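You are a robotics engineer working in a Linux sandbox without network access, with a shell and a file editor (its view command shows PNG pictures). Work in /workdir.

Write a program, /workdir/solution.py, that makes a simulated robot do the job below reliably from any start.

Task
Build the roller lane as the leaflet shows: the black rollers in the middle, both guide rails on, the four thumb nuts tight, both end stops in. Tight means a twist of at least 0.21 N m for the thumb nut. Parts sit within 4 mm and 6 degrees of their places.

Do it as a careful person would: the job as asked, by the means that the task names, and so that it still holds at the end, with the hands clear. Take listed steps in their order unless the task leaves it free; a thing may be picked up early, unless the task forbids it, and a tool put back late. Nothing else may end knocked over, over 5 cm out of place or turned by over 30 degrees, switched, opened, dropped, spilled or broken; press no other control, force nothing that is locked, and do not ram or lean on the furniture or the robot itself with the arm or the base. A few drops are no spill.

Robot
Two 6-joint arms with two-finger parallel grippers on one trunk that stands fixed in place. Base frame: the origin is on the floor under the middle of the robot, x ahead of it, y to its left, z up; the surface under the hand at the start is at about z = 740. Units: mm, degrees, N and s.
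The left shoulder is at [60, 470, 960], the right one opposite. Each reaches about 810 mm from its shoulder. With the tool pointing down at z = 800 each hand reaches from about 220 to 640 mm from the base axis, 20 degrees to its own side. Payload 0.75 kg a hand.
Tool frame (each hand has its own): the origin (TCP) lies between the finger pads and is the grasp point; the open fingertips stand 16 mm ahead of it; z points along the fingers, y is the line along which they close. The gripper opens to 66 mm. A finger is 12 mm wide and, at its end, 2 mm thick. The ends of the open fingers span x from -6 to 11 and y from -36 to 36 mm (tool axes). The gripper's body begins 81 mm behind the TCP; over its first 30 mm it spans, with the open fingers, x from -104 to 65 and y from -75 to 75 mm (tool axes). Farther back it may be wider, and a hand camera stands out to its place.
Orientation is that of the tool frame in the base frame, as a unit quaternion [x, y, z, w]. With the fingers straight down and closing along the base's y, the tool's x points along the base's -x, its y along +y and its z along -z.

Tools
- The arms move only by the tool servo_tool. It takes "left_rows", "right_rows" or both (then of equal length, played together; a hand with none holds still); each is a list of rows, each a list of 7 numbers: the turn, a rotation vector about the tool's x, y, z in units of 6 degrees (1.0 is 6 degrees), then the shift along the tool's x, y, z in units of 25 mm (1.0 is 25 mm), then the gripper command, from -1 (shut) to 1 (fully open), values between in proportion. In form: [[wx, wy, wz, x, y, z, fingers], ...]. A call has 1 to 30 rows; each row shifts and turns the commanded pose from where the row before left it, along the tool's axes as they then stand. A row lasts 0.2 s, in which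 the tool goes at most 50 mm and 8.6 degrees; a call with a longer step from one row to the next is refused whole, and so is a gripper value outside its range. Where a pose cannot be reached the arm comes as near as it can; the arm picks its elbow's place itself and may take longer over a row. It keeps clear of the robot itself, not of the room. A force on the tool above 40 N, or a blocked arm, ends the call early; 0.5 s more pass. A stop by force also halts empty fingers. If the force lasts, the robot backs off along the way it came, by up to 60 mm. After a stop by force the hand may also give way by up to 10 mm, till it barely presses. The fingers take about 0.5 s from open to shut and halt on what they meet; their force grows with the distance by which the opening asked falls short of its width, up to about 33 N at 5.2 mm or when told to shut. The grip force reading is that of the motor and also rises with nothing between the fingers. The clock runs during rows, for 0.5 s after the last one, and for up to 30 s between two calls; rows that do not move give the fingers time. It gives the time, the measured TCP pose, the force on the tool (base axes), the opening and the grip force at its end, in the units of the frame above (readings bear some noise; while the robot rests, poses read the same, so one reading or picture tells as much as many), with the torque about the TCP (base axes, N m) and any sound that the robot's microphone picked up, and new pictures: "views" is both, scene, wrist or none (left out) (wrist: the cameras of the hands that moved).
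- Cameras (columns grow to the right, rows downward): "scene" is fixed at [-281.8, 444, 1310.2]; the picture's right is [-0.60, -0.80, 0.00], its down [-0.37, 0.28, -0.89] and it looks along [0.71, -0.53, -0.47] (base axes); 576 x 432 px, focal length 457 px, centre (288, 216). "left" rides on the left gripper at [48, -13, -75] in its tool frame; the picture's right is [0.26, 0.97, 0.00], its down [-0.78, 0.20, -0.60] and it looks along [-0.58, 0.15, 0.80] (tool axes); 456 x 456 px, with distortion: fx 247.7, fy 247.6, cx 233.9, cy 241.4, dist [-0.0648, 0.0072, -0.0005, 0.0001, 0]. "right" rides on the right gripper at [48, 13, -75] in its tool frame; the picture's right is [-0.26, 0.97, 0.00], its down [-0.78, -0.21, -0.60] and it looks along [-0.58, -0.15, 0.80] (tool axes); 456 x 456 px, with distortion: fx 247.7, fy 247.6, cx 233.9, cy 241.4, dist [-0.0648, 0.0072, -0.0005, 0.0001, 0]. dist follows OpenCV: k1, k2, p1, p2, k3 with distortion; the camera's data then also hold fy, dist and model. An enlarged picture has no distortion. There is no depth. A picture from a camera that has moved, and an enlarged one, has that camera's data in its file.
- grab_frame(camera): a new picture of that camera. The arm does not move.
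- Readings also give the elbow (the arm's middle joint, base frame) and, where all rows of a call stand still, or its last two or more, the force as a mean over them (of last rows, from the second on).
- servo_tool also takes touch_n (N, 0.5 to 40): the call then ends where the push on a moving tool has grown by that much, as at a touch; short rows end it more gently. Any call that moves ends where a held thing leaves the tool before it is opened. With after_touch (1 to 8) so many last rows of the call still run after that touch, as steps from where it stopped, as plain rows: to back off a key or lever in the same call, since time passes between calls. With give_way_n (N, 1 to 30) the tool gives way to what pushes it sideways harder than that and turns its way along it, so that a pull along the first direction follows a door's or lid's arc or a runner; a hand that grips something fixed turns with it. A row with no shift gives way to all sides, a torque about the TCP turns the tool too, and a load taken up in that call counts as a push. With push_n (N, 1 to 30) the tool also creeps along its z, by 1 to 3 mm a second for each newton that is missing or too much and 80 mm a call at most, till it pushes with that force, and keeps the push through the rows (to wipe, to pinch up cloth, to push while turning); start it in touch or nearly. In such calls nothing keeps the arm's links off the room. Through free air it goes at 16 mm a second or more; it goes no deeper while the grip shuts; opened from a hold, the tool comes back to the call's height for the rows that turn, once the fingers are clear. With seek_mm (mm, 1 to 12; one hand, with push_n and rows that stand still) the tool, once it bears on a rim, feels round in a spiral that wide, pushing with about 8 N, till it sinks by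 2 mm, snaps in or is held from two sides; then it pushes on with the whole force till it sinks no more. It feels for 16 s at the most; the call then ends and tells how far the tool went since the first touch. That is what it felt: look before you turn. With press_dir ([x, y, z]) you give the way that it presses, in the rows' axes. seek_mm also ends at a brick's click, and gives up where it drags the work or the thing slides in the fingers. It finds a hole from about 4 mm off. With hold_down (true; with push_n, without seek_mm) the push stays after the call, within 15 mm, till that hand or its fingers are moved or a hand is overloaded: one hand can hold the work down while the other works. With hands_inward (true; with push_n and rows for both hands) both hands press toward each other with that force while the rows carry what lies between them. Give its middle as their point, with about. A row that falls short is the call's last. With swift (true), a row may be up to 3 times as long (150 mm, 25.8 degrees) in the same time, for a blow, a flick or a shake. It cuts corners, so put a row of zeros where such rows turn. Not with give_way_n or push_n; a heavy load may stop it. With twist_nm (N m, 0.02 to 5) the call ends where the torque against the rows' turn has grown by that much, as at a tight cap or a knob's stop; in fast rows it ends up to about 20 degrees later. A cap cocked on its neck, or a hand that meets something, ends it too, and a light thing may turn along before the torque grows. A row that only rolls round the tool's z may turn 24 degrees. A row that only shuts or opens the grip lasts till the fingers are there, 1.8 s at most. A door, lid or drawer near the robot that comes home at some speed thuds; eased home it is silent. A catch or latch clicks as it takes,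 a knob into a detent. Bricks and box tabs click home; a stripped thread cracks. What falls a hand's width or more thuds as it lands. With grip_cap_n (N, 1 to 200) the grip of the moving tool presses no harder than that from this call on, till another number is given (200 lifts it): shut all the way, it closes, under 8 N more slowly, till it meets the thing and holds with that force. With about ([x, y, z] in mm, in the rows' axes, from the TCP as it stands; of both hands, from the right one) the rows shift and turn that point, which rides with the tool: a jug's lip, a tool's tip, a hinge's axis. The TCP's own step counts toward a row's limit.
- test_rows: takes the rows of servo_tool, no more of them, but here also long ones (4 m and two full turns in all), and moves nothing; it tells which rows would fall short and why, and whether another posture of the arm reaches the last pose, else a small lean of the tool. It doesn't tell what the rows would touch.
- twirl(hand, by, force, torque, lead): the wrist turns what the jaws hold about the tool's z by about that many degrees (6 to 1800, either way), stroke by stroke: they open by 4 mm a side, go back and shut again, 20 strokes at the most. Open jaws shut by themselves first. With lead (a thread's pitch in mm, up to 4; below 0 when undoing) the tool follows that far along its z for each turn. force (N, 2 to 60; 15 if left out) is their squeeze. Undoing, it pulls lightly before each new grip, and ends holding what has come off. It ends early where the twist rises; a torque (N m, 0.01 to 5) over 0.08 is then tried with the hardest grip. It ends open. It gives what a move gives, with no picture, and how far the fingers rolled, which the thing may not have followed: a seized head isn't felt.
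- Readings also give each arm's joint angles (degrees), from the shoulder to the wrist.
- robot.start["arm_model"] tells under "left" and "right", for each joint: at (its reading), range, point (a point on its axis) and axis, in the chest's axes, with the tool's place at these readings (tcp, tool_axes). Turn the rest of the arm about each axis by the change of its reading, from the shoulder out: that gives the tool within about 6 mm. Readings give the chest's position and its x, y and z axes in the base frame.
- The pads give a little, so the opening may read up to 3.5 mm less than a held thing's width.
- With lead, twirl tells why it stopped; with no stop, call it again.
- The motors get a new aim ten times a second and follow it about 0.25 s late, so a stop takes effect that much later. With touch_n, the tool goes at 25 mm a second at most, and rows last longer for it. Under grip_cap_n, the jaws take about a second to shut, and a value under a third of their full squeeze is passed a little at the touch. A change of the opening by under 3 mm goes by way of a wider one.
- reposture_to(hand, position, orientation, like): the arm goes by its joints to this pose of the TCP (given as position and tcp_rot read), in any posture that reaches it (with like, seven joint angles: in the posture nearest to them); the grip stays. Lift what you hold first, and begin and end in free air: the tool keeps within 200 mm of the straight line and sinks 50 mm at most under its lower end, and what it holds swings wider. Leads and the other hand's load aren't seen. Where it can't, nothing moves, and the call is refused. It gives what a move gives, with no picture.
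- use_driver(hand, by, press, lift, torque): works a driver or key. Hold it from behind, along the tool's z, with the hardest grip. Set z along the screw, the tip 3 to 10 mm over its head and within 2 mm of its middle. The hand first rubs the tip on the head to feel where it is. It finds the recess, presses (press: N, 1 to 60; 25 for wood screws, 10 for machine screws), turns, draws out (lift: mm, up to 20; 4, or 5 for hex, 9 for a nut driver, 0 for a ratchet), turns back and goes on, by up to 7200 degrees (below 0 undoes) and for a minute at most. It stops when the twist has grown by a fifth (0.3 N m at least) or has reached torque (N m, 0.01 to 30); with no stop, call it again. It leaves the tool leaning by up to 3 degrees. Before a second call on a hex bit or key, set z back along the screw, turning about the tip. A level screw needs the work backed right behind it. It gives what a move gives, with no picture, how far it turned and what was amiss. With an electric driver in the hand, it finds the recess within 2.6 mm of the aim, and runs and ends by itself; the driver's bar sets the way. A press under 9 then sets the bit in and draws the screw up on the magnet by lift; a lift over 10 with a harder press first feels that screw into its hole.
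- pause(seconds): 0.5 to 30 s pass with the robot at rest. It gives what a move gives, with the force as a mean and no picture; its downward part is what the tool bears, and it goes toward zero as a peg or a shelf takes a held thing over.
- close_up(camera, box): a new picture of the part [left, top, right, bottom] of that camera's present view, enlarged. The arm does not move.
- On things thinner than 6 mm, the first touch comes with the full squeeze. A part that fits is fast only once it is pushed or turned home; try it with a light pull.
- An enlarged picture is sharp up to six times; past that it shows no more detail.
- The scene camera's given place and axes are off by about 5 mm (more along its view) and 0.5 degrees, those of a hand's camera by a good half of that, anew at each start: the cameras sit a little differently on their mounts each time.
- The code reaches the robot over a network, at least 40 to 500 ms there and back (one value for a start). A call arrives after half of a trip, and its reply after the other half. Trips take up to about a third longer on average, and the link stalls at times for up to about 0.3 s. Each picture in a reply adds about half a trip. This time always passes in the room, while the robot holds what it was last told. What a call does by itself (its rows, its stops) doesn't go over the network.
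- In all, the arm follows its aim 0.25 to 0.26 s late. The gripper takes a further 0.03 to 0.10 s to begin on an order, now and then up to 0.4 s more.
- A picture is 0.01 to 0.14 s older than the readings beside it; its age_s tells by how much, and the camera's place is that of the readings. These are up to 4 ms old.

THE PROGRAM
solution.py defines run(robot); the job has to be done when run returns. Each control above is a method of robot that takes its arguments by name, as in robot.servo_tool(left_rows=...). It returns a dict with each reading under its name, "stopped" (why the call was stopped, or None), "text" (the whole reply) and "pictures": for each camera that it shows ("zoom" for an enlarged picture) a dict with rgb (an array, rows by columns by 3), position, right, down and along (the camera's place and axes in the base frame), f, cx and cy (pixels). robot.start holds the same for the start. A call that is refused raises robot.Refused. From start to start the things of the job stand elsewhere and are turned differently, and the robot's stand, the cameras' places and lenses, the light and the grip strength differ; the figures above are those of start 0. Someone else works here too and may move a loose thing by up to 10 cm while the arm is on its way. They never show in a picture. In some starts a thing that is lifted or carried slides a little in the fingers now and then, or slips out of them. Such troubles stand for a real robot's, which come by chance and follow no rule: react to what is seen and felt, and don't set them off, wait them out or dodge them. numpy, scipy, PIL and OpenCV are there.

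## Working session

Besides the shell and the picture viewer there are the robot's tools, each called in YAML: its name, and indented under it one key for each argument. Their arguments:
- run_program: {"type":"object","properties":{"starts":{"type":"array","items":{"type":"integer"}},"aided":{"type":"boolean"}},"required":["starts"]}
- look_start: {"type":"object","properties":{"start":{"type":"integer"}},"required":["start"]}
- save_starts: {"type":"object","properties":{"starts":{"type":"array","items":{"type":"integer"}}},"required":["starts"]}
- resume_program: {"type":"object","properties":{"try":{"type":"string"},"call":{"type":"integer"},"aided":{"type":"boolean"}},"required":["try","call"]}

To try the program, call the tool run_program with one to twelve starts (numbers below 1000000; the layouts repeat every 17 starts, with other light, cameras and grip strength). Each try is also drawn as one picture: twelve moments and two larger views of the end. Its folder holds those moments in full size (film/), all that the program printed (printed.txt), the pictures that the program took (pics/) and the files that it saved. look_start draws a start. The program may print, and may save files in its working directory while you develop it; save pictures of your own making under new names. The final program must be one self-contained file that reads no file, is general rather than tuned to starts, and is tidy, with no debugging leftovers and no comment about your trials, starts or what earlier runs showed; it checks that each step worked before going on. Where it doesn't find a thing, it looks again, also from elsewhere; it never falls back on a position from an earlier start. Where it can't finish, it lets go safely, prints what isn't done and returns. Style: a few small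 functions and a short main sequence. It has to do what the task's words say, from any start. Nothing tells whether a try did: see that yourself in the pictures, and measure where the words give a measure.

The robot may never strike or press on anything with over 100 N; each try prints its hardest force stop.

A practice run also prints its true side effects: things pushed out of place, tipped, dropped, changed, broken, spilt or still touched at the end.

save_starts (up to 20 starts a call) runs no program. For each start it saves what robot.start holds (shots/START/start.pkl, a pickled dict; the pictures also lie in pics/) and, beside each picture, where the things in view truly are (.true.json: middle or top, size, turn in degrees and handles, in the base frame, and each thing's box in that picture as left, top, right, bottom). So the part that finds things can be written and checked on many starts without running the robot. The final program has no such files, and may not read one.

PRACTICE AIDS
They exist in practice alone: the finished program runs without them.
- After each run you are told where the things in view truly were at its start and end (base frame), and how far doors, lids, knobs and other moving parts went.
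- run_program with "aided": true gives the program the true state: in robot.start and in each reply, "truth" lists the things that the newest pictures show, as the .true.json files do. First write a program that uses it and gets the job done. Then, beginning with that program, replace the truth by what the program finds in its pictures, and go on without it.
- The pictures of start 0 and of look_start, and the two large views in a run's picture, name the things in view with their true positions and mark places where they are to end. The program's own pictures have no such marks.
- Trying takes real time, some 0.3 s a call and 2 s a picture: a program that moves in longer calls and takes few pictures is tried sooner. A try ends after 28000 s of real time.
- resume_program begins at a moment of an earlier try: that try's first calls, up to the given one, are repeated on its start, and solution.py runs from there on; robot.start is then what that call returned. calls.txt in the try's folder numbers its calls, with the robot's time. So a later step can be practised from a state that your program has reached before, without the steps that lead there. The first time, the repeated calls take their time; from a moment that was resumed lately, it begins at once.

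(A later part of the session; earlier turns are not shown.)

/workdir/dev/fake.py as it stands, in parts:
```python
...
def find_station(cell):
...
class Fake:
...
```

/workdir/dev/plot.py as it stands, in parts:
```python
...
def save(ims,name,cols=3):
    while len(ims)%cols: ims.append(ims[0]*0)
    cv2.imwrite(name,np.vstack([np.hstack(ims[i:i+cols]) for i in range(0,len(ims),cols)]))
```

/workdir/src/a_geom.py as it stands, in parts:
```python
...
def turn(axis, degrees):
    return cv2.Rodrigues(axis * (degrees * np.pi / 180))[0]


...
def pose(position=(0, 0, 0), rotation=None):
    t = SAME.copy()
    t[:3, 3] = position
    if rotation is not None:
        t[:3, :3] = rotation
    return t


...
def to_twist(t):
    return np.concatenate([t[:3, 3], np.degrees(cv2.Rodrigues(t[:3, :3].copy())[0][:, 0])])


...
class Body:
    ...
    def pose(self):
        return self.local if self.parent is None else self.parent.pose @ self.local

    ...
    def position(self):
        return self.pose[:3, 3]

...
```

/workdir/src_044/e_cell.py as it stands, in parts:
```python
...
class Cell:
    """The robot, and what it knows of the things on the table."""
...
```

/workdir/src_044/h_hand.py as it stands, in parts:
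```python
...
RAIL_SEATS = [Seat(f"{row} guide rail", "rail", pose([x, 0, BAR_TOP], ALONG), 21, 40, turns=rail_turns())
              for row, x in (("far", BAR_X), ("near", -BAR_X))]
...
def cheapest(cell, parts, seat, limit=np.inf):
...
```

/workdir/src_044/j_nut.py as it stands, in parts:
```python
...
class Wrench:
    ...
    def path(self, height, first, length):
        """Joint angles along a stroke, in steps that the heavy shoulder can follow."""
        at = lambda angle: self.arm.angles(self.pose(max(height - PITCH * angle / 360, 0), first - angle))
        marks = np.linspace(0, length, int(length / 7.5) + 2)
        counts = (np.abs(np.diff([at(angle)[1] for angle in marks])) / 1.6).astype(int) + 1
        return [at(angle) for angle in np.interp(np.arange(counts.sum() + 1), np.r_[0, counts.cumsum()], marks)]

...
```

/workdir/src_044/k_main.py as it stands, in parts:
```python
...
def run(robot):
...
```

```bash
cd /workdir; cat src/i_carry.py src/b_model.py src/b_kin.py
```

```text
# ---------------------------------------------------------------- taking and placing

def holds(arm):
    """Whether the fingers stand as far apart as the part that they should hold is wide."""
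    return abs(arm.opening - KINDS[arm.held.kind].jaws(inv(arm.held.local))[0]) < 4.5 and arm.opening > 1.5


def looseness(hold):
    """Which of a part's shifts and turns a grip leaves to friction: 1 for these, 0 for the others."""
    closing = np.abs(hold[:3, 1]).round()
    return np.r_[1 - closing, closing]


def seen_in_hand(arm, part):
    """Looks, with this arm's camera first, how a part sits in the fingers that hold it."""
    doubt = np.where(looseness(inv(part.local)), [3, 3, 3, 4, 4, 4], [.5, .5, .5, 1.5, 1, 1])
    return locate(arm.cell, close_looks(arm, part), part, doubt)


def slide(arm, goal, width=None, step=6.0):
    """Moves a tool along a straight line near things."""
    if arm.play(arm.line(goal, step), width):
        raise Trouble(f"the {arm.name} hand was stopped")


def let_go(arm):
    """Opens the fingers a little and draws them off."""
    arm.held = None
    arm.relax()
    arm.set_fingers(min(arm.opening + 12, OPEN))
    arm.play(arm.line(shifted(arm.pose, 35 * way_out(arm.pose)), 6))


def sight(arm, part):
    """Looks from close by whether a part, and what lies round it, still are where they were."""
    cell, believed, count = arm.cell, part.pose, len(arm.cell.parts)
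    if part is arm.other.held:
        there = seen_in_hand(arm, part)
    else:
        near = [p for p in cell.on(None) if p is not part
                and np.linalg.norm(np.vstack(corners_of((p.solids, p.pose))) - part.position, axis=1).min() < 130]
        confirm(cell, [cell.picture(arm)], [part], near)
        if part.kind == "rail" and part in cell.parts and gap(believed, part.pose)[0] > 3:
            cell.forget(part)
        trace("sight", part.kind, to_twist(inv(believed) @ part.pose), agreement(cell.edges, part), error_of(cell, part))  #dbg
        there = len(cell.parts) == count
    if not there:
        raise Trouble("things are not where they were")


def reach_for(move):
    """Brings the open fingers round a part, looking at it on the way. Returns the pose of the grip."""
    arm, part = move.arm, move.part
    grasp = lambda: part.pose @ move.first @ move.hold
    above = lambda up: shifted(grasp(), up * way_out(grasp()))
    arm.width = OPEN
    travel(arm, next((above(up) for up in (65, 50) if arm.strain(above(up)) < np.inf), above(35)))
    sight(arm, part)
    slide(arm, above(28), KINDS[part.kind].jaws(move.hold)[1], 8)
    arm.settle(above(28), 1.5)
    sight(arm, part)
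    slide(arm, above(4), step=5)
    arm.correct(arm.goal, [PAD])
    slide(arm, grasp())
    arm.settle(grasp())
    if np.linalg.norm(arm.miss(grasp(), [PAD])) > 4:
        raise Trouble(f"the fingers do not get down to the {part.kind}")
    return grasp()


def take(move):
    """Grips a part, from the table or from the other hand, and lifts it."""
    arm, part, giving = move.arm, move.part, move.arm.other.held is move.part
    if not giving:
        park(arm.other)
    grasp = reach_for(move)
    arm.set_fingers(0)
    trace("gripped", part.kind, to_twist(inv(grasp) @ arm.pose), arm.opening)  #dbg
    slid = to_twist(move.hold @ inv(arm.pose) @ part.pose @ move.first) * looseness(move.hold)
    before = part.local, part.parent
    part.local, part.parent, arm.held = inv(move.hold) @ from_twist(slid), arm.tool, part
    if not holds(arm):
        part.local, part.parent = before
        let_go(arm)
        if not giving:
            arm.cell.forget(part)
        raise Trouble(f"the fingers missed the {part.kind}")
    if giving:
        let_go(arm.other)
        park(arm.other)
    else:
        slide(arm, shifted(grasp, 35 * Z), step=5)


def wiggle(arm, points, radius):
    """Joint steps that take the points round a small circle, and swing a long part to and fro."""
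    arms = apply(arm.pose, points)
    across = cross(Z, arms - arms.mean(0)) / max(np.ptp(arms, axis=0).max() / 2, 1)
    return [arm.steps(points, radius * (np.cos(a) * X + np.sin(a) * Y + np.sin(1.5 * a) * across), shoulder_cost=30)
            for a in np.arange(16) * np.pi / 4]


def lower(arm, seat, where, press=8.0):
    """Lowers the held part straight into a seat, feeling round where it rests on the rim. Tells whether it went in."""
    part = arm.held
    goal, points = where @ inv(part.local), apply(part.local, KINDS[part.kind].points)
    height = lambda: -arm.miss(goal, points)[:, 2].mean()
    level = (apply(arm.goal, points) - apply(goal, points))[:, 2].mean()
    lag, waits, stalls = 0.0, 0, 0
    while height() > seat.depth + (stalls > 0) * (11 if seat in RAIL_SEATS else 2.5):
        before, off = height(), np.linalg.norm(arm.miss(goal, points)[:, :2], axis=1).max()
        free = before > seat.rim - 2.5
        arm.correct(shifted(goal, before * Z), points, .6 if free else .45, 0 if free else .8, shoulder_cost=15)
        if before > seat.rim + 2:
            lag = min(before - level, 10)
        if seat.rim + 1 < before < seat.rim + 6 and off > (.8 if seat.kind in ("nut", "rail") else 1.4) and waits < 5:
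            waits += 1
        else:
            level = max(level - np.clip((before - seat.rim - 4) / 2, 2.5, 6), before - lag - press)
        q = arm.angles(shifted(goal, level * Z))
        path = [q + step for step in wiggle(arm, points, .7 + .3 * stalls)] if stalls else []
        if stalls > 7 or arm.play(path + [q]) or not holds(arm) or off > 12:
            return False
        pressing = before - lag - level > press - .5
        stalls = stalls + 1 if pressing and before - height() < .7 else 0
        trace("   down %.1f h %.1f lag %.1f stalls %d" % (level, height(), lag, stalls), arm.miss(goal, points)[:, :2].ravel())  #dbg
    return True


def tip_upright(arm, rolled):
    """Lets go of a rolled rail that sticks on the tips of its studs, and pushes its fin upright with one finger."""
    arm.held = None
    arm.relax()
    arm.set_fingers(arm.opening + 10)
    wrist = pose(apply(arm.pose, -HAND * Z))
    arm.play(arm.line(wrist @ pose(rotation=turn(Y, 5 * np.sign(rolled[0, 2]))) @ inv(wrist) @ arm.pose, 2))


def misfit(part, where, seat):
    """How far a part is from sitting in a seat: sideways and in height (mm), and in tilt (degrees)."""
    points = KINDS[part.kind].points
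    miss = min((apply(part.pose, points) - apply(where @ t, points) for _, t in FLIPS), key=np.linalg.norm)
    if KINDS[part.kind] is ROLLER:
        return np.abs(miss @ where[:3, 1]).max(), miss[:, 2].max() - seat.depth, 0
    tilt = np.degrees(np.arccos(np.clip(part.pose[2, 2], -1, 1)))
    return np.linalg.norm(miss[:, :2], axis=1).max(), miss[:, 2].mean() - seat.depth, tilt


def sits(part, where, seat, doubt=0.0):
    sideways, high, tilt = misfit(part, where, seat)
    return sideways < 4.5 + doubt and high < 2 + doubt and tilt < 5.5 + doubt


def claim(cell):
    """Counts as built the parts that sit in their seats, and takes them to be exactly there but for their play."""
    for seat in SEATS:
        home, kind = cell.frame.pose @ seat.local, KINDS[seat.kind]
        for part in cell.on(None) + cell.on(cell.frame):
            if cell.built.get(seat, part) is part and part.kind == seat.kind and sits(part, home, seat):
                exact = min((home @ t for _, t in kind.turns), key=lambda t: gap(t, part.pose)[1])
                part.put(exact @ from_twist(to_twist(inv(exact) @ part.pose) * kind.play), cell.frame, part.cov)
                cell.built[seat] = part


def release(move):
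    """Lets go of a part that is down in its seat, and looks whether it comes to sit there."""
    arm, part, seat, cell = move.arm, move.part, move.seat, move.arm.cell
    home = cell.frame.pose @ seat.local
    where = home @ move.last
    if seat in RAIL_SEATS and abs(where[0, 2]) > .3 and part.position[2] > where[2, 3] + 3:
        tip_upright(arm, where)
    at_rest = min((t for _, t in KINDS[part.kind].turns), key=lambda t: gap(t, move.last)[1])
    part.put(shifted(home, (seat.depth - 1) * Z) @ at_rest, None, part.cov)
    let_go(arm)
    for _ in range(3):
        if not locate(cell, close_looks(arm, part), part, (1.5, 1.5, 3, 4, 2, .7)):
            cell.forget(part)
            raise Trouble(f"the {part.kind} did not stay where it was put")
        trace("PLACED", seat.name, misfit(part, home, seat), error_of(cell, part))  #dbg
        if seat.name == "table" or sits(part, home, seat):
            return claim(cell)
        cell.call("pause", seconds=10)
    raise Trouble(f"the {part.kind} does not sit right")


def place(move):
    """Sets the held part in its seat. One that has turned too far in the fingers is kept for another move."""
    arm, part, seat = move.arm, move.part, move.seat
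    where = arm.cell.frame.pose @ seat.local @ move.last
    hover = lambda: shifted(where, seat.hover * Z) @ inv(part.local)
    park(arm.other)
    travel(arm, hover())
    if seat.hover == 0:
        return
    with suppress(Trouble):
        look_at(arm.other, apply(shifted(where, seat.rim * Z), KINDS[part.kind].points) - 6 * X)
    if not seen_in_hand(arm, part):
        raise Trouble(f"the {part.kind} is not seen in the fingers")
    trace("in hand", error_of(arm.cell, part))  #dbg
    if arm.strain(hover()) + arm.strain(where @ inv(part.local)) < np.inf:
        slide(arm, hover())
        if not lower(arm, seat, where):
            raise Trouble(f"the {part.kind} does not go in")
        release(move)


def carry_out(move):
    trace("MOVE", move.arm.name, move.part.kind, move.part.position, "->", move.seat.name, move.seat.local[:3, 3], "cost", move.cost, "grip", move.hold[0, 3], np.degrees(np.arcsin(move.hold[0, 2])), "tilt", np.degrees(np.arccos(move.last[2, 2])), "call", move.arm.cell.n)  #dbg
    if move.arm.held is not move.part:
        take(move)
    place(move)


def put_aside(cell, part):
    """Brings a part to the handiest free place."""
    best = Move()
    for spare in spare_seats(cell, part):
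        best = min(best, cheapest(cell, [part], spare, best.cost))
    best = best if best.arm else regrip(cell, part)
    if best.arm is None:
        raise Trouble(f"there is no place to leave the {part.kind}")
    carry_out(best)


# ---------------------------------------------------------------- the parts (mm)
# Lane axes: origin on the table under the middle of the frame, x across the lane, y along it.

TABLE_Z, TABLE_EDGE = 740.0, -255.0
BAR_X, BAR_TOP, STUD_Y, STUD_TOP = 90.0, 60.0, 150.0, 80.0
NOTCHES, AXLE_Z = (-112.5, -37.5, 37.5, 112.5), 54.5
SLOT_Y, STOP_Z = 190.0, 12.5
RACK_X, RACK_Y, RACK_Z = (-167.0, -89.0, -11.0, 67.0), 335.0, 31.0
HOLDER_X, HOLDER_Y, HOLDER_Z = (7.0, 63.0), -340.0, 5.0
TRAY, TRAY_HALF, TRAY_Z = (-130.0, -310.0), 60.0, 5.0
ROLLER_RADIUS, RAIL_FOOT, FIN_TOP, FIN_END, STOP_TOP = 24.9, 4.0, 35.6, 107.2, 82.5
NUT_RADIUS, NUT_TOP, PITCH = 13.5, 18.8, 1.25
FINGERTIP = 16.5


def frame_solids():
    cuts = [(-SLOT_Y, 2.9)] + [(y, 4.8) for y in NOTCHES] + [(SLOT_Y, 2.9)]
    teeth = np.reshape([-204.8] + [y + s * half for y, half in cuts for s in (-1, 1)] + [204.8], (-1, 2))
    solids = []
    for side in (-1, 1):
        x, top = (side * BAR_X - 12.85, side * BAR_X + 12.85), BAR_TOP - .1
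        solids += [box(x, (-204.8, 204.8), (.4, 38), "black"), box(x, (-187.1, 187.1), (38, 50.5), "black"),
                   box((-77, 77), (side * 149.5 - 19.5, side * 149.5 + 19.5), (0, 6), "steel")]
        for k, (a, b) in enumerate(teeth):
            foot, ca, cb = 38 if k in (0, 6) else 50.5, .3 if k == 0 else 2, .3 if k == 6 else 2
            profile = [(a, foot), (b, foot), (b, top - cb), (b - cb, top), (a + ca, top), (a, top - ca)]
            solids.append(prism(profile, 0, *x, "black"))
        solids += [cylinder((side * BAR_X, y), 3.7, 2, top, STUD_TOP, "steel", 12) for y in (-STUD_Y, STUD_Y)]
    return solids


def stand_solids():
    """The nut tray, the holder of the end stops and the roller rack."""
    both = np.array([-1, 1])
    solids = [box(TRAY[0] + TRAY_HALF * both, TRAY[1] + TRAY_HALF * both, (.3, TRAY_Z), "grey"),
              box(np.mean(HOLDER_X) + 49.5 * both, HOLDER_Y + 84.8 * both, (.3, 4.4), "grey")]
    solids += [box(x + s * 5.5 + 2.5 * both, HOLDER_Y + 60 * both, (4, 20), "cap", sharp=False)
               for x in HOLDER_X for s in both]
    solids += [cylinder(np.add(TRAY, (x, y)), 2.5, 2, TRAY_Z, 15, "grey", 6, sharp=False)
               for x in 36 * both for y in 36 * both]
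    return solids + [box((RACK_X[0] - 32, RACK_X[-1] + 32), RACK_Y + s * 50 + 8 * both, (0, 10), "cap", sharp=False)
                     for s in both]


def bound_solids():
    """The table, and the room behind the frame where the leaflet stands."""
    return [box((-600, 600), (-900, 900), (-50, 0), "table"),
            prism([(125, 0), (500, 0), (500, 270), (255, 270)], 1, -330, 330, "table")]


def beyond_solids():
    """What is seen past the near edge of the table, where no colour can be told beforehand."""
    return [box((-3000, TABLE_EDGE), (-3000, 3000), (-2, -1), "hand", sharp=False)]


def trunk_solids():
    """The beam of the robot's stand, from the middle of its chest."""
    return [box((-200, 183), (-700, 700), (-400, -102), "hand")]


def roller_solids(paint):
    solids = [cylinder((0, 0), ROLLER_RADIUS, 0, -70.1, 70.1, paint, 32), cylinder((0, 0), 4, 0, -91, 91, "mirror", 12)]
    for s in (-1, 1):
        solids += [taper((circle((0, 0), ROLLER_RADIUS, 32), s * 70.1), (circle((0, 0), 23, 32), s * 73), 0, "cap"),
                   cylinder((0, 0), 9, 0, s * 73, s * 74, "steel", 12, sharp=False)]
    return solids


def rail_solids():
    holes = [cylinder((y, 0), 4.7, 2, 0, RAIL_FOOT, "blue", 16) for y in (-STUD_Y, STUD_Y)]
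    return [box((-165, 165), (-12, 12), (0, RAIL_FOOT), "blue", holes=holes),
            box((-FIN_END, FIN_END), (-2.5, 2.5), (RAIL_FOOT, FIN_TOP), "blue")]


def stop_solids():
    half = [(88.5, 25.5), (88.5, STOP_TOP - 4), (84.5, STOP_TOP)]
    plate = half + [(-x, z) for x, z in half[::-1]]
    return [prism(plate, 1, -2, 2, "yellow"), box((-75, 75), (-2, 2), (0, 25.5), "yellow")]


def nut_solids():
    sizes = (12.5, 4.7), (NUT_RADIUS, 6), (NUT_RADIUS, NUT_TOP - 1.8), (12.3, NUT_TOP)
    rings = [(circle((0, 0), radius, 24), z) for radius, z in sizes]
    return [taper(a, b, 2, "red") for a, b in zip(rings, rings[1:])] + [
        cylinder((0, 0), 8.2, 2, 0, 4.7, "brass", 16), cylinder((0, 0), 4.2, 2, NUT_TOP, NUT_TOP + .05, "bore", 16)]


def finger_solids(side):
    section = lambda x, y, z: (rectangle(x, side * np.array(y)), z)
    tip, middle = section((-1.95, 8.15), (0, 1.6), FINGERTIP), section((-16.15, 16.85), (3.8, 19.4), -25.6)
    return [taper(tip, middle, 2, "hand"), taper(middle, section((-30, 23), (4.5, 26), -46), 2, "hand", sharp=False),
            box((-35, 29), (side * 4, side * 27), (-62, -44), "hand", sharp=False),
            box((-28, 21), (side * 4, side * 27), (-81, -62), "hand", sharp=False)]


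def palm_solids():
    """The slide, the motor and the two camera mounts of a gripper."""
    return [box((-37, 26), (-75, 75), (-104, -81), "hand", sharp=False),
            box((-45, 26), (-30, 30), (-215, -104), "hand", sharp=False),
            prism([(-45, -135), (-82, -140), (-118, -120), (-110, -95), (-45, -115)], 1, -28, 28, "hand", sharp=False),
            box((26, 66), (-24, 24), (-100, -77), "hand", sharp=False)]


def limb_ends(shoulder, q):
    """The cross sections at both ends of the upper arm and of the forearm."""
    _, axes, points = links(shoulder, q)
    ends = np.array([points[1:3], points[2:4]])
    across = unit(cross(ends[:, 1] - ends[:, 0], axes[1]))
    return [e[:, None] + np.array(rectangle((-28, 28), (-33, 33))) @ [a, axes[1]] for e, a in zip(ends, across)]


FINGERS, PALM = [finger_solids(s) for s in (-1, 1)], palm_solids()
SHAPES = {"steel": roller_solids("mirror"), "black": roller_solids("black"), "rail": rail_solids(),
          "stop": stop_solids(), "nut": nut_solids()}
COUNTS = {"rail": 2, "nut": 4, "stop": 2, "black": 2, "steel": 2}
MASSES = {"rail": .15, "nut": .02, "stop": .08, "black": .38, "steel": .38}
ALONG = turn(Z, 90)
RACK = [pose([x, RACK_Y, RACK_Z], ALONG) for x in RACK_X]
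HOLDER = [pose([x, HOLDER_Y, HOLDER_Z], ALONG) for x in HOLDER_X]
# The ways in which each part can lie on a flat surface, the usual one first.
RESTS = {"rail": [pose(), pose(12.6 * Z, turn(X, 106.7))], "stop": [pose(2 * Z, turn(X, 90))],
         "nut": [pose(), pose(NUT_RADIUS * Z, turn(X, 90)), pose(NUT_TOP * Z, turn(X, 180))],
         "black": [pose(ROLLER_RADIUS * Z)], "steel": [pose(ROLLER_RADIUS * Z)]}
# Lines that outline each long part from most sides; that of a roller holds for an eye on its z axis.
ARCH = circle((0, 0), ROLLER_RADIUS, 12)[:7]
ROLLER_CONTOUR = [[(70, *p) for p in ARCH] + [(-70, *p) for p in ARCH[::-1]] + [(70, *ARCH[0])]]
STOP_CONTOUR = (0, 0), (75, 0), (75, 25.5), (88.5, 25.5), (88.5, STOP_TOP), (0, STOP_TOP)
CONTOURS = {"steel": ROLLER_CONTOUR, "black": ROLLER_CONTOUR,
            "rail": [[(-165, -12, 2), (165, -12, 2), (165, 12, 2), (-165, 12, 2), (-165, -12, 2)],
                     [(-FIN_END, 0, 6), (-FIN_END, 0, FIN_TOP), (FIN_END, 0, FIN_TOP), (FIN_END, 0, 6)]],
            "stop": [[(s * x, 0, z) for x, z in STOP_CONTOUR] for s in (-1, 1)]}


# ---------------------------------------------------------------- arm geometry

UPPER_ARM, FOREARM, HAND = np.array([60.0, 0, 300.0]), 300.0, 199.8
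# Masses (kg) at the elbow, the wrist and the fingers, and the torques (N m) that the shoulder can lift and hold.
LIMB_MASSES, LIFTS, HOLDS = (1.55, 1.85, .4), 18.7, 20.8
JOINT_LOW = np.array([-175.0, -104, 2, -175, -105, -175])
JOINT_HIGH = np.array([175.0, 70, 178, 175, 126, 175])


def links(shoulder, q):
    """Tool pose, joint axes and points on them, for six joint angles."""
    base = turn(Z, q[0])
    elbow = shoulder + base @ turn(Y, q[1]) @ UPPER_ARM
    fore = base @ turn(Y, q[1] + q[2])
    wrist = elbow + FOREARM * fore[:, 2]
    rolled = fore @ turn(Z, q[3])
    tool = rolled @ turn(Y, q[4]) @ turn(Z, q[5])
    axes = np.array([Z, base[:, 1], base[:, 1], fore[:, 2], rolled[:, 1], tool[:, 2]])
    return pose(wrist + HAND * tool[:, 2], tool), axes, np.array([shoulder, shoulder, elbow, wrist, wrist, wrist])


def joints(shoulder, tool):
    """Joint angles for a tool pose; the arm is stretched toward a pose that is out of reach."""
    x, y, z = tool[:3, 3] - HAND * tool[:3, 2] - shoulder
    upper, bent, far = hypot(*UPPER_ARM), atan2(UPPER_ARM[0], UPPER_ARM[2]), hypot(x, y, z)
    elbow = acos(max(-1, min((far ** 2 - upper ** 2 - FOREARM ** 2) / (2 * upper * FOREARM), 1)))
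    lift = atan2(hypot(x, y), z) - atan2(FOREARM * sin(elbow), upper + FOREARM * cos(elbow))
    q = np.degrees([atan2(y, x), lift - bent, elbow + bent])
    r = (turn(Z, q[0]) @ turn(Y, q[1] + q[2])).T @ tool[:3, :3]
    wrist = np.degrees([atan2(r[1, 2], r[0, 2]), atan2(hypot(r[0, 2], r[1, 2]), r[2, 2]), atan2(r[2, 1], -r[2, 0])])
    return np.concatenate([q, wrist])


def jacobian(shoulder, q):
    """Twist of the tool, in its own axes, for one degree of each joint."""
    tool, axes, points = links(shoulder, q)
    back = tool[:3, :3].T
    return np.vstack([back @ np.radians(cross(axes, tool[:3, 3] - points)).T, back @ axes.T])


def burden(shoulder, q, mass):
    """The torques (N m) that the arm's own weight and a load (kg) in the fingers put on the shoulder."""
    tool, axes, points = links(shoulder, q)
    levers = (np.array([points[2], points[3], tool[:3, 3]]) - shoulder) @ [axes[1, 1], -axes[1, 0], 0]
    return 9.81e-3 * levers @ LIMB_MASSES, 9.81e-3 * levers[2] * mass


def lead(shoulder, q, way, mass):
    """Degrees by which the command of each joint must lead it, against its sag and its friction on the way it turns."""
    own, load = burden(shoulder, q, mass)
    sag = [0, -.3 - .085 * own - .28 * load, -.3 - .15 * load, 0, -.05, 0]
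    return sag + way * np.array([.15, .45 + .045 * own + .07 * load, .33, .14, .22, .14])


def sweep(shoulder, a, b):
    """Joint angles along a straight line in the joints, with a soft start and end."""
    probe = [links(shoulder, a + (b - a) * s)[0] for s in np.linspace(0, 1, 9)]
    far, turned = np.max([gap(p, q) for p, q in zip(probe, probe[1:])], axis=0) * 8
    n = int(max(far / 28, turned / 6)) + 3
    shares = np.cumsum(np.minimum(np.minimum(np.arange(n) + 1, n - np.arange(n)), 3))
    return [a + (b - a) * s for s in shares / shares[-1]]
```

```bash
cd /workdir; cat dev/fake.py dev/t_map.py build.sh; ls runs/044_start607/pics | tail -30; tail -70 runs/044_start607/calls.txt | tr '\n' ';'; ls shots | tr '\n' ' '
```

```text
# kinematic stand-in robot, for catching plain errors before a real run
import sys,pickle,json,numpy as np,importlib.util,os
os.environ['OMP_NUM_THREADS']='1'
spec=importlib.util.spec_from_file_location('sol',os.environ.get('SOL','/workdir/solution.py')); S=importlib.util.module_from_spec(spec); spec.loader.exec_module(S)
S.lead=lambda *a:np.zeros(6); S.holds=lambda *a:True
def find_station(cell):
    truth=cell.robot.start['truth']; pose,turn,Z=S.pose,S.turn,S.Z
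    r1=min((t for t in truth if 'roller' in t['name']),key=lambda t:t['centre'][0])['centre']
    cell.frame.local=pose([r1[0]+167,r1[1]-335,740.])
    for t in truth:
        c=np.array(t['centre']); R=turn(Z,t['yaw']); n=t['name']
        if 'roller' in n: k,T=('steel' if 'steel' in n else 'black'),pose(c,turn(Z,90))
        elif 'rail' in n: k,T='rail',pose(c-[0,0,18],R)
        elif 'stop' in n: k,T='stop',pose(c-[0,0,41],turn(Z,90))
        elif 'nut' in n: k,T='nut',pose(c-[0,0,9],R)
        else: continue
        cell.add(k,T,None if k in ('nut','rail') else cell.frame)
    for a in cell.arms: S.park(a)
    for arm in cell.arms:
        S.look_at(arm, S.apply(cell.frame.pose, [[0, arm.side * 110, 60]]), 330,65); S.park(arm)
S.find_station=find_station; S.sort_rollers=lambda c:None
S.confirm=lambda *a:[]; S.locate=lambda *a:True; S.sight=lambda *a:None; S.show=lambda *a:None; S.agreement=lambda *a:(1,99); S.error_of=lambda *a:''
def stroke(w,h,l,width=0,halting=False):
    arm=w.arm; S.slide(arm,w.pose(max(h,0),w.first)); w.n=getattr(w,'n',0)+1; return [.1 if h>0 or width else .5]
S.Wrench.stroke=stroke
class Fake:
    class Refused(Exception): pass
    def __init__(s,n,to=None):
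        s.start=pickle.load(open(f'/workdir/shots/{n}/start.pkl','rb')); T={}
        for c in ('scene','left','right'):
            for t in json.load(open(f'/workdir/shots/{n}/pics/000_{c}.true.json'))['things']: T[(t['name'],tuple(t['centre']))]=t
        s.start['truth']=list(T.values()); s.n=0
        if to:
            r1=min((t for t in T.values() if 'roller' in t['name']),key=lambda t:t['centre'][0])['centre']; d=np.array([to[0]-r1[0]-167,to[1]-r1[1]+335,0])
            for t in T.values(): t['centre']=list(t['centre']+d)
        s.T={h:S.pose(s.start[h+'_position'],S.Rotation.from_quat(s.start[h+'_tcp_rot']).as_matrix()) for h in('left','right')}; s.op={'left':66,'right':66}
    def reply(s):
        r={'stopped':None,'text':''}; s.n+=1
        for h,sg in(('left',1),('right',-1)):
            q=S.joints(np.array([60,470.*sg,960]),s.T[h])*[-sg,1,1,-sg,1,-sg]; held=getattr(CELL[0],h).held if CELL else None
            r.update({h+'_position':s.T[h][:3,3].copy(),h+'_tcp_rot':S.Rotation.from_matrix(s.T[h][:3,:3]).as_quat(),h+'_joint angles':np.insert(q,2,0),h+'_opening':max(s.op[h],S.KINDS[held.kind].widths[0] if held else 0),h+'_wrist_force':[0,0,0],h+'_ft_torque':[0,0,0],h+'_finger_force':22})
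        return r
    def servo_tool(s,**a):
        for h in('left','right'):
            R=a.get(h+'_rows',[]); assert len(R)<=30
            for r in R:
                assert np.linalg.norm(r[:3])*6<=8.6 and np.linalg.norm(r[3:6])*25<=50,r
                s.T[h]=s.T[h]@S.from_twist(np.r_[np.array(r[3:6])*25,np.array(r[:3])*6]); s.op[h]=33*(r[6]+1)
        return s.reply()
    def test_rows(s,**a): return {'stopped':None,'text':'every row is in reach'}
    def twirl(s,**a): return s.reply()
    reposture_to=twirl
    pause=twirl
    def grab_frame(s,camera,**a):
        d=dict(s.start['pictures'][camera]); return {'stopped':None,'text':'','pictures':{camera:d,'zoom':d}}
    close_up=grab_frame
CELL=[]; init=S.Cell.__init__
def i2(s,r): CELL.clear(); init(s,r); CELL.append(s)
S.Cell.__init__=i2
if __name__=='__main__':
    for n in sys.argv[1:]:
        os.makedirs(f'/tmp/fake/{n}',exist_ok=True); os.chdir(f'/tmp/fake/{n}'); open('trace.txt','w')
        v=list(map(int,n.split(':'))); f=Fake(v[0],v[1:]); print(n,end=' '); S.run(f); sys.stdout.flush()
import sys; sys.path.insert(0,'/workdir/dev')
from unsnap import *
import time
cell,pics,part,d=load('runs/040_start401/snap_0049_confirm.pkl'); cell.squeeze=22
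nut=min((p for p in cell.parts if p.kind=='nut'),key=lambda p:S.gap(p.pose,cell.frame.pose)[0])
print(cell.frame.position,nut.position)
mode=sys.argv[1]; shift=float(sys.argv[2])
cell.frame.local=S.shifted(cell.frame.local,shift*S.X)
cell.parts=[p for p in cell.parts if p.parent is cell.frame or p is nut]
if mode=='rock':
    rocks=[(abs(a)*.1,S.shifted(S.spun(S.X,[a],0,(0,0,12))[0][1],abs(a)/6*S.Z)) for a in (0,8,-8,15,-15)]
    S.NUT.picks=S.combined(S.NUT.turns,rocks)
t0=time.time()
for x in range(60,-61,-12):
    row=''
    for y in range(120,-121,-15):
        nut.local=cell.frame.pose@S.pose([x,y,0]); c='.'
        for arm in cell.arms:
            ob=cell.obstacles(arm,[nut],with_other=False)
            for cost,hold in S.NUT.grips:
                if c=='.' and S.easiest(arm,hold,nut.pose,S.NUT.picks,35,ob,40,6,.02,S.LIFTS)[1] is not None: c=arm.name[0]
        row+=c
    print('%4d'%x,row,flush=True)
print(time.time()-t0)
#!/bin/bash
# usage: build.sh [extra files] -> solution.py with debug lines;  build.sh final -> tidy solution.py
cd /workdir
if [ "$1" = final ]; then cat src/*.py | grep -v '#dbg' > solution.py; else cat src/*.py "$@" > solution.py; fi
python3 -m py_compile solution.py
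329_right.json
329_right.png
330_scene.json
330_scene.png
335_right.json
335_right.png
338_right.json
338_right.png
355_left.json
355_left.png
356_right.json
356_right.png
357_scene.json
357_scene.png
363_left.json
363_left.png
365_left.json
365_left.png
379_left.json
379_left.png
380_zoom.json
380_zoom.png
381_right.json
381_right.png
403_left.json
403_left.png
404_zoom.json
404_zoom.png
405_right.json
405_right.png
298 454.7 s servo_tool;299 454.9 s grab_frame;300 456.8 s servo_tool;301 457.7 s servo_tool;302 458.6 s servo_tool;303 459.6 s servo_tool;304 460.5 s servo_tool;305 461.8 s servo_tool;306 464.0 s servo_tool;307 464.3 s test_rows;308 466.5 s servo_tool;309 467.5 s reposture_to;310 468.4 s reposture_to;311 468.6 s test_rows;312 474.4 s servo_tool;313 474.6 s test_rows;314 476.9 s servo_tool;315 477.2 s grab_frame;316 477.5 s grab_frame;317 477.8 s grab_frame;318 483.2 s test_rows;319 488.1 s servo_tool;320 488.4 s test_rows;321 495.1 s servo_tool;322 497.8 s servo_tool;323 498.1 s grab_frame;324 499.9 s servo_tool;325 500.1 s grab_frame;326 502.1 s servo_tool;327 503.0 s servo_tool;328 503.9 s servo_tool;329 504.8 s servo_tool;330 505.8 s servo_tool;331 506.7 s servo_tool;332 508.1 s servo_tool;333 510.2 s servo_tool;334 510.4 s test_rows;335 514.8 s servo_tool;336 515.0 s test_rows;337 519.1 s servo_tool;338 519.4 s grab_frame;339 519.7 s close_up;340 520.0 s grab_frame;341 521.4 s servo_tool;342 522.4 s servo_tool;343 523.3 s servo_tool;344 524.2 s servo_tool;345 525.1 s servo_tool;346 526.0 s servo_tool;347 527.1 s servo_tool;348 528.0 s servo_tool;349 528.9 s servo_tool;350 529.9 s servo_tool;351 530.8 s servo_tool;352 531.7 s servo_tool;353 532.7 s servo_tool;354 533.6 s servo_tool;355 534.5 s servo_tool;356 535.4 s servo_tool;357 536.3 s servo_tool;358 537.3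 s servo_tool;359 538.4 s servo_tool;360 540.3 s servo_tool;361 540.6 s grab_frame;362 540.9 s close_up;363 541.2 s grab_frame;364 571.5 s test_rows;365 576.2 s servo_tool;366 576.5 s test_rows;367 580.6 s servo_tool;0 1 10 11 12 13 14 15 16 2 3 4 5 6 7 8 9 
```

```bash
cd /workdir; python3 - <<'E'
from PIL import Image
d='runs/044_start607/pics/'
names=['330_scene','357_scene','363_left','365_left','379_left','403_left']
ims=[Image.open(d+n+'.png').convert('RGB').resize((576,456)) for n in names]
m=Image.new('RGB',(576*3,456*2))
for k,i in enumerate(ims): m.paste(i,(576*(k%3),456*(k//3)))
m.save('/tmp/m.png')
E
cat > dev/t_607.py <<'E'
import sys,os,time; sys.path.insert(0,'/workdir/dev')
from fake import *
f=Fake(12); cell=S.Cell(f); S.find_station(cell); cell.squeeze=22
rails=[p for p in cell.parts if p.kind=='rail']; print([(p.position,S.to_twist(p.pose)[3:]) for p in rails], cell.frame.position, cell.trunk.position)
rail=min(rails,key=lambda p:p.position[0]); cell.parts=[p for p in cell.parts if p is rail or p.kind in('steel','black','stop')]
seat=S.RAIL_SEATS[1]
for x in (230,222,216,212,208,204,200):
    row=''
    for y in range(100,-101,-20):
        rail.local=S.pose([x,y,740],S.turn(S.Z,-89))
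        m=S.cheapest(cell,[rail],seat); row+=' %s%4.1f'%(m.arm.name[0],m.cost) if m.arm else '   .  '
    print(x,row,flush=True)
E
time python3 dev/t_607.py
```

```text
[(array([236.,   5., 740.]), array([  0.,   0., -86.])), (array([298.,  39., 740.]), array([  0.,   0., -90.]))] [445.   0. 740.] [ 1.000e-01 -1.000e-01  9.601e+02]
230  l 1.7 l 1.7 l 1.7 l 1.7 l 1.7 l 1.7 r 1.7 r 1.7 r 1.7 r 1.7 r 1.7
222  l 1.7 l 1.7 l 1.7 l 1.7 l 1.7 l 1.7 r 1.7 r 1.7 r 1.7 r 1.7 r 1.7
216  l 1.7 l 1.7 l 1.7 l 1.7 l 1.7 l 1.7 r 1.7 r 1.7 r 1.7 r 1.7 r 1.7
212  l 1.8 l 1.8 l 1.8 l 1.8 l 1.8 l 1.8 l 1.8 r 1.8 r 1.8 r 1.8 r 1.8
208  r 3.8 r 3.7 r 3.7 r 3.7 r 3.7 r 3.7 r 3.7 r 3.7 r 3.7 r 3.7 r 3.7
204    .     .     .     .     .     .     .     .     .     .     .  
200    .     .     .     .     .     .     .     .     .     .     .  
real	1m40.030s
user	1m39.622s
sys	0m0.052s
```

View /tmp/m.png

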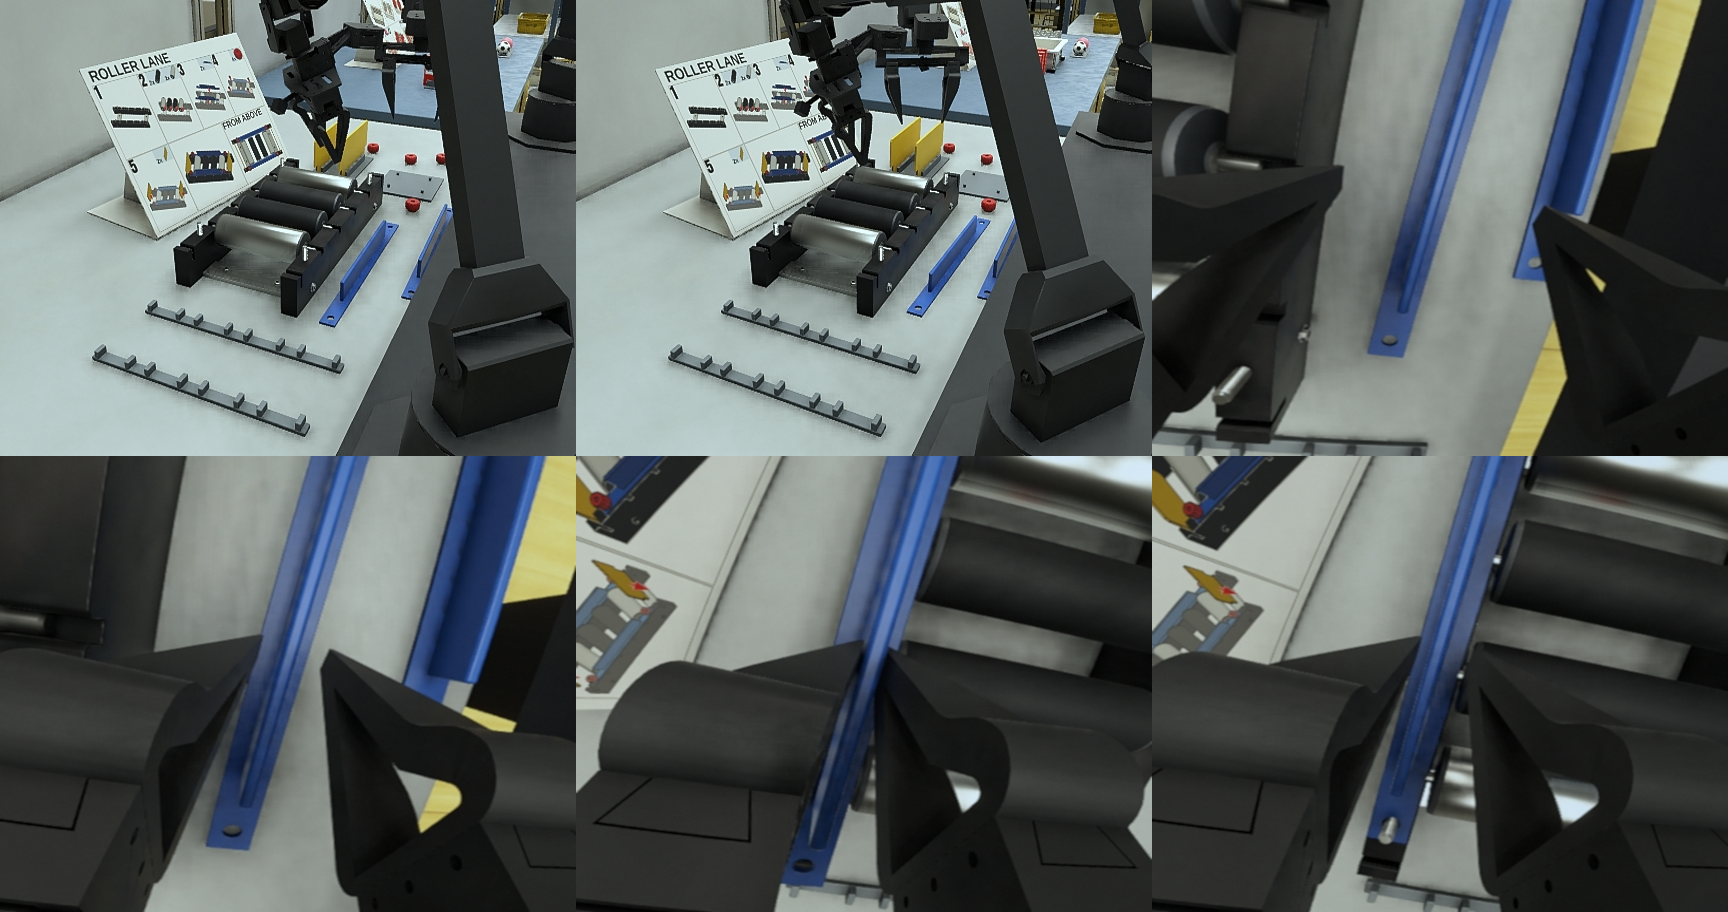

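```bash
cd /workdir; ls runs/044_start607/film; ls runs/044_start607/pics | grep scene.png | tr '\n' ' '; for d in runs/044_start6*; do echo "== $d $(tail -1 $d/calls.txt)"; python3 - $d <<'E'
import sys
L=[l.split() for l in open(sys.argv[1]+'/calls.txt')]
for a,b in zip(L[2:],L[3:]):
    if a[3]==b[3]=='reposture_to': print('   double anchor at',a[:2])
E
done
python3 - <<'E'
from PIL import Image
import glob
fs=sorted(glob.glob('/workdir/runs/044_start607/film/*'))
print(fs)
ims=[Image.open(f).convert('RGB') for f in fs[:12]]
print(ims[0].size)
w,h=ims[0].size
box=(int(w*.5),int(h*.3),int(w*.9),int(h*.8))
m=Image.new('RGB',(400*4,375*3))
for k,i in enumerate(ims): m.paste(i.crop(box).resize((400,375)),(400*(k%4),375*(k//4)))
m.save('/tmp/m.png')
E
```

```text
00_0s.png
01_22s.png
02_58s.png
03_87s.png
04_113s.png
05_146s.png
06_198s.png
07_252s.png
08_317s.png
09_390s.png
10_478s.png
11_581s.png
000_scene.png 008_scene.png 330_scene.png 357_scene.png == runs/044_start600 1018 1832.0 s servo_tool
== runs/044_start601 938 1826.1 s servo_tool
   double anchor at ['658', '1341.9']
== runs/044_start602 975 2060.0 s servo_tool
== runs/044_start603 1083 1924.0 s servo_tool
== runs/044_start604 969 1791.5 s servo_tool
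== runs/044_start605 1069 1905.3 s servo_tool
   double anchor at ['258', '309.6']
== runs/044_start606 1010 1828.5 s servo_tool
   double anchor at ['48', '65.3']
== runs/044_start607 367 580.6 s servo_tool
   double anchor at ['309', '467.5']
== runs/044_start608 1121 2157.6 s servo_tool
== runs/044_start609 965 1893.7 s servo_tool
== runs/044_start610 952 2098.7 s servo_tool
== runs/044_start611 959 1699.9 s servo_tool
['/workdir/runs/044_start607/film/00_0s.png', '/workdir/runs/044_start607/film/01_22s.png', '/workdir/runs/044_start607/film/02_58s.png', '/workdir/runs/044_start607/film/03_87s.png', '/workdir/runs/044_start607/film/04_113s.png', '/workdir/runs/044_start607/film/05_146s.png', '/workdir/runs/044_start607/film/06_198s.png', '/workdir/runs/044_start607/film/07_252s.png', '/workdir/runs/044_start607/film/08_317s.png', '/workdir/runs/044_start607/film/09_390s.png', '/workdir/runs/044_start607/film/10_478s.png', '/workdir/runs/044_start607/film/11_581s.png']
(640, 400)
```

View /tmp/m.png

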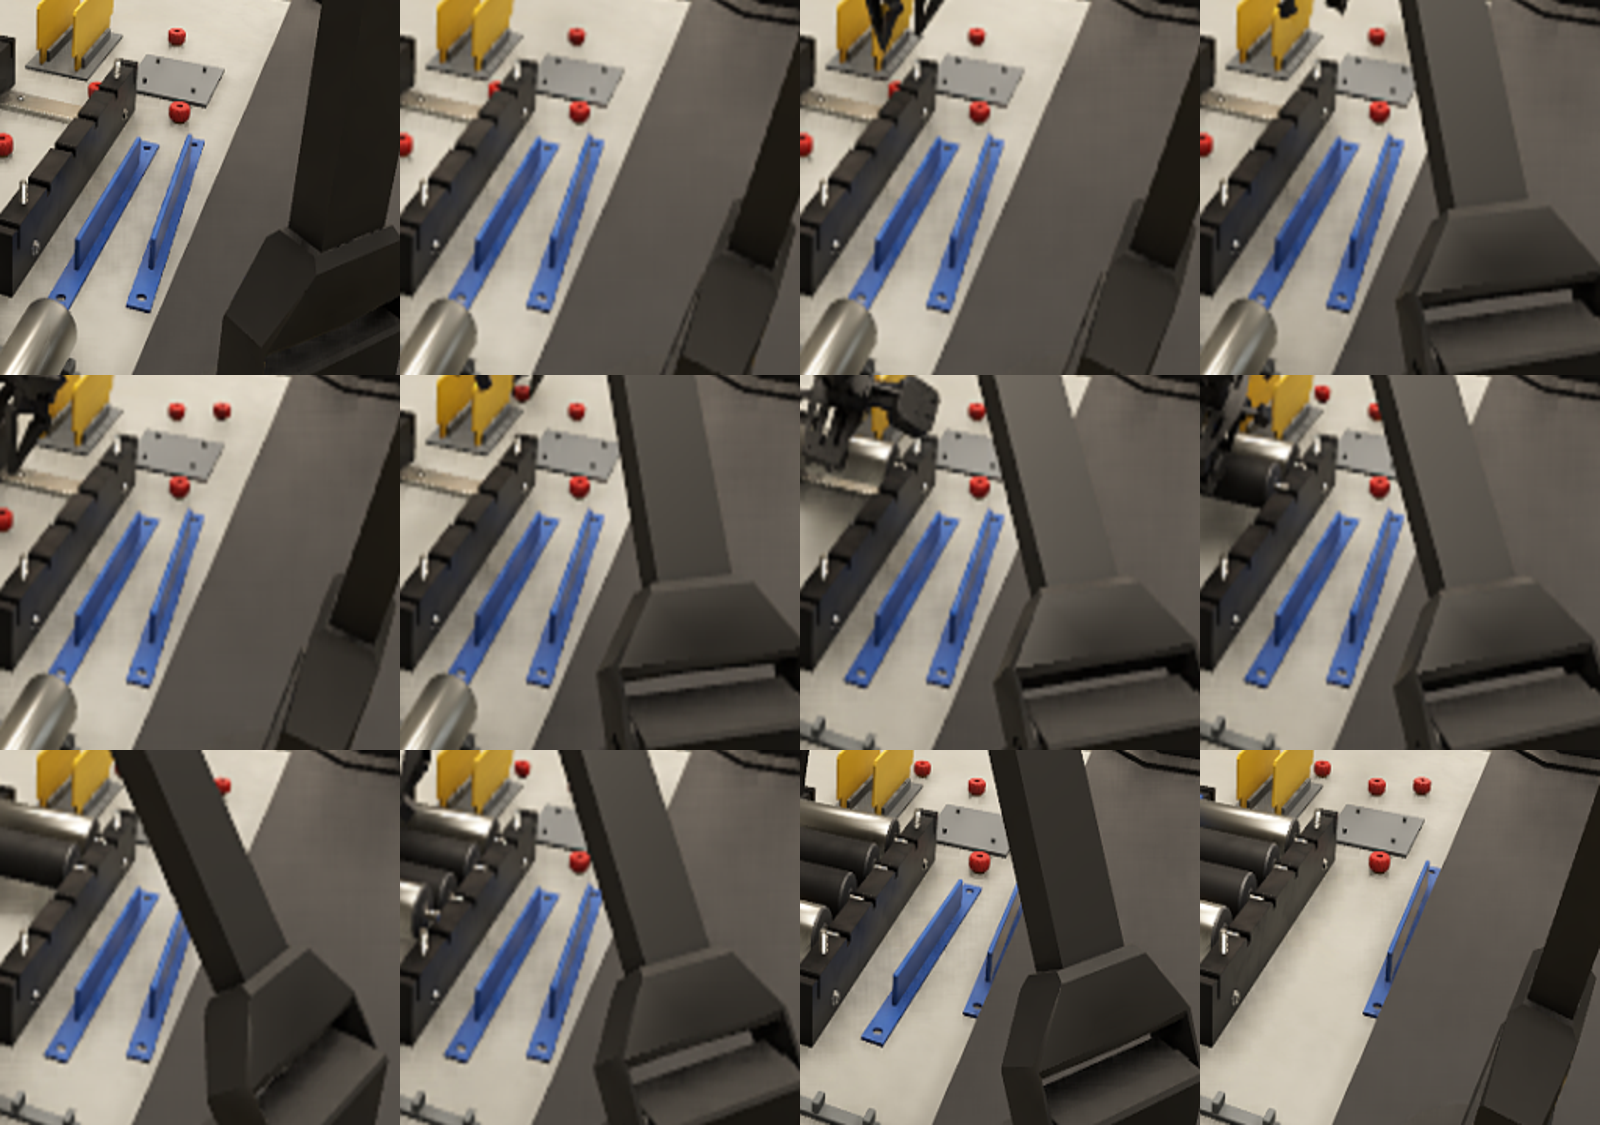

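```bash
cd /workdir; cat > dev/around.py <<'E'
# pictures before and after a call of a run:  around.py RUN call before after
import sys,glob,os
from PIL import Image,ImageDraw
def strip(run,call,nb,na):
    L=[l.split() for l in open(f'/workdir/runs/{run}/calls.txt')]
    shots=[l for l in L if l[3] in('grab_frame','close_up')]
    fs=sorted((f for f in glob.glob(f'/workdir/runs/{run}/pics/*.png') if not os.path.basename(f).startswith('000_')),key=lambda f:int(os.path.basename(f).split('_')[0]))
    assert len(fs)==len(shots),(len(fs),len(shots))
    k=sum(int(l[0])<call for l in shots); out=[]
    for f,l in list(zip(fs,shots))[max(k-nb,0):k+na]:
        i=Image.open(f).convert('RGB').resize((330,300)); ImageDraw.Draw(i).text((4,4),f'{run[-3:]} call {l[0]} {l[1]}s {os.path.basename(f)}',fill=(255,0,255)); out.append(i)
    return out
rows=[strip(a.split(':')[0],*map(int,a.split(':')[1:])) for a in sys.argv[1:]]
m=Image.new('RGB',(330*max(map(len,rows)),300*len(rows)))
for r,row in enumerate(rows):
    for c,i in enumerate(row): m.paste(i,(330*c,300*r))
m.save('/tmp/m.png')
E
python3 dev/around.py 044_start607:309:3:3 044_start601:658:3:3 044_start605:258:3:3 044_start606:48:3:3; sed -n 640,665p runs/044_start601/calls.txt | tr '\n' ';'; echo; sed -n 245,262p runs/044_start605/calls.txt | tr '\n' ';'; echo; sed -n 35,52p runs/044_start606/calls.txt | tr '\n' ';'; echo;  sed -n 270,300p runs/044_start607/calls.txt | tr '\n' ';'
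```

```text
640 1300.8 s servo_tool;641 1302.3 s servo_tool;642 1302.5 s grab_frame;643 1302.8 s close_up;644 1325.2 s reposture_to;645 1325.4 s test_rows;646 1329.3 s servo_tool;647 1329.5 s test_rows;648 1332.2 s servo_tool;649 1332.4 s grab_frame;650 1334.2 s servo_tool;651 1335.1 s servo_tool;652 1335.3 s grab_frame;653 1337.2 s servo_tool;654 1338.1 s servo_tool;655 1339.0 s servo_tool;656 1339.9 s servo_tool;657 1341.0 s servo_tool;658 1341.9 s reposture_to;659 1342.8 s reposture_to;660 1344.1 s servo_tool;661 1346.2 s servo_tool;662 1346.4 s test_rows;663 1346.6 s test_rows;664 1351.5 s servo_tool;665 1351.9 s test_rows;
245 292.0 s servo_tool;246 292.1 s test_rows;247 297.7 s servo_tool;248 297.7 s grab_frame;249 299.5 s servo_tool;250 299.6 s grab_frame;251 301.2 s servo_tool;252 302.0 s servo_tool;253 303.2 s servo_tool;254 305.3 s servo_tool;255 305.4 s test_rows;256 305.5 s test_rows;257 308.8 s servo_tool;258 309.6 s reposture_to;259 310.4 s reposture_to;260 310.6 s test_rows;261 315.1 s servo_tool;262 315.4 s test_rows;
35 49.2 s test_rows;36 51.6 s servo_tool;37 51.7 s test_rows;38 54.9 s servo_tool;39 54.9 s grab_frame;40 56.6 s servo_tool;41 56.7 s grab_frame;42 58.4 s servo_tool;43 59.2 s servo_tool;44 60.0 s servo_tool;45 60.8 s servo_tool;46 62.0 s servo_tool;47 64.6 s servo_tool;48 65.3 s reposture_to;49 66.1 s reposture_to;50 66.3 s test_rows;51 71.5 s servo_tool;52 71.6 s test_rows;
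270 403.5 s test_rows;271 409.0 s servo_tool;272 410.3 s reposture_to;273 410.5 s test_rows;274 415.6 s servo_tool;275 415.8 s grab_frame;276 416.2 s grab_frame;277 417.6 s reposture_to;278 417.9 s test_rows;279 423.0 s servo_tool;280 423.2 s test_rows;281 428.1 s servo_tool;282 428.4 s grab_frame;283 430.3 s servo_tool;284 430.5 s grab_frame;285 431.0 s test_rows;286 436.7 s servo_tool;287 437.1 s test_rows;288 439.8 s servo_tool;289 440.0 s grab_frame;290 440.3 s grab_frame;291 440.6 s grab_frame;292 442.9 s test_rows;293 448.7 s servo_tool;294 449.0 s test_rows;295 451.5 s servo_tool;296 451.7 s grab_frame;297 453.7 s servo_tool;298 454.7 s servo_tool;299 454.9 s grab_frame;300 456.8 s servo_tool;
```

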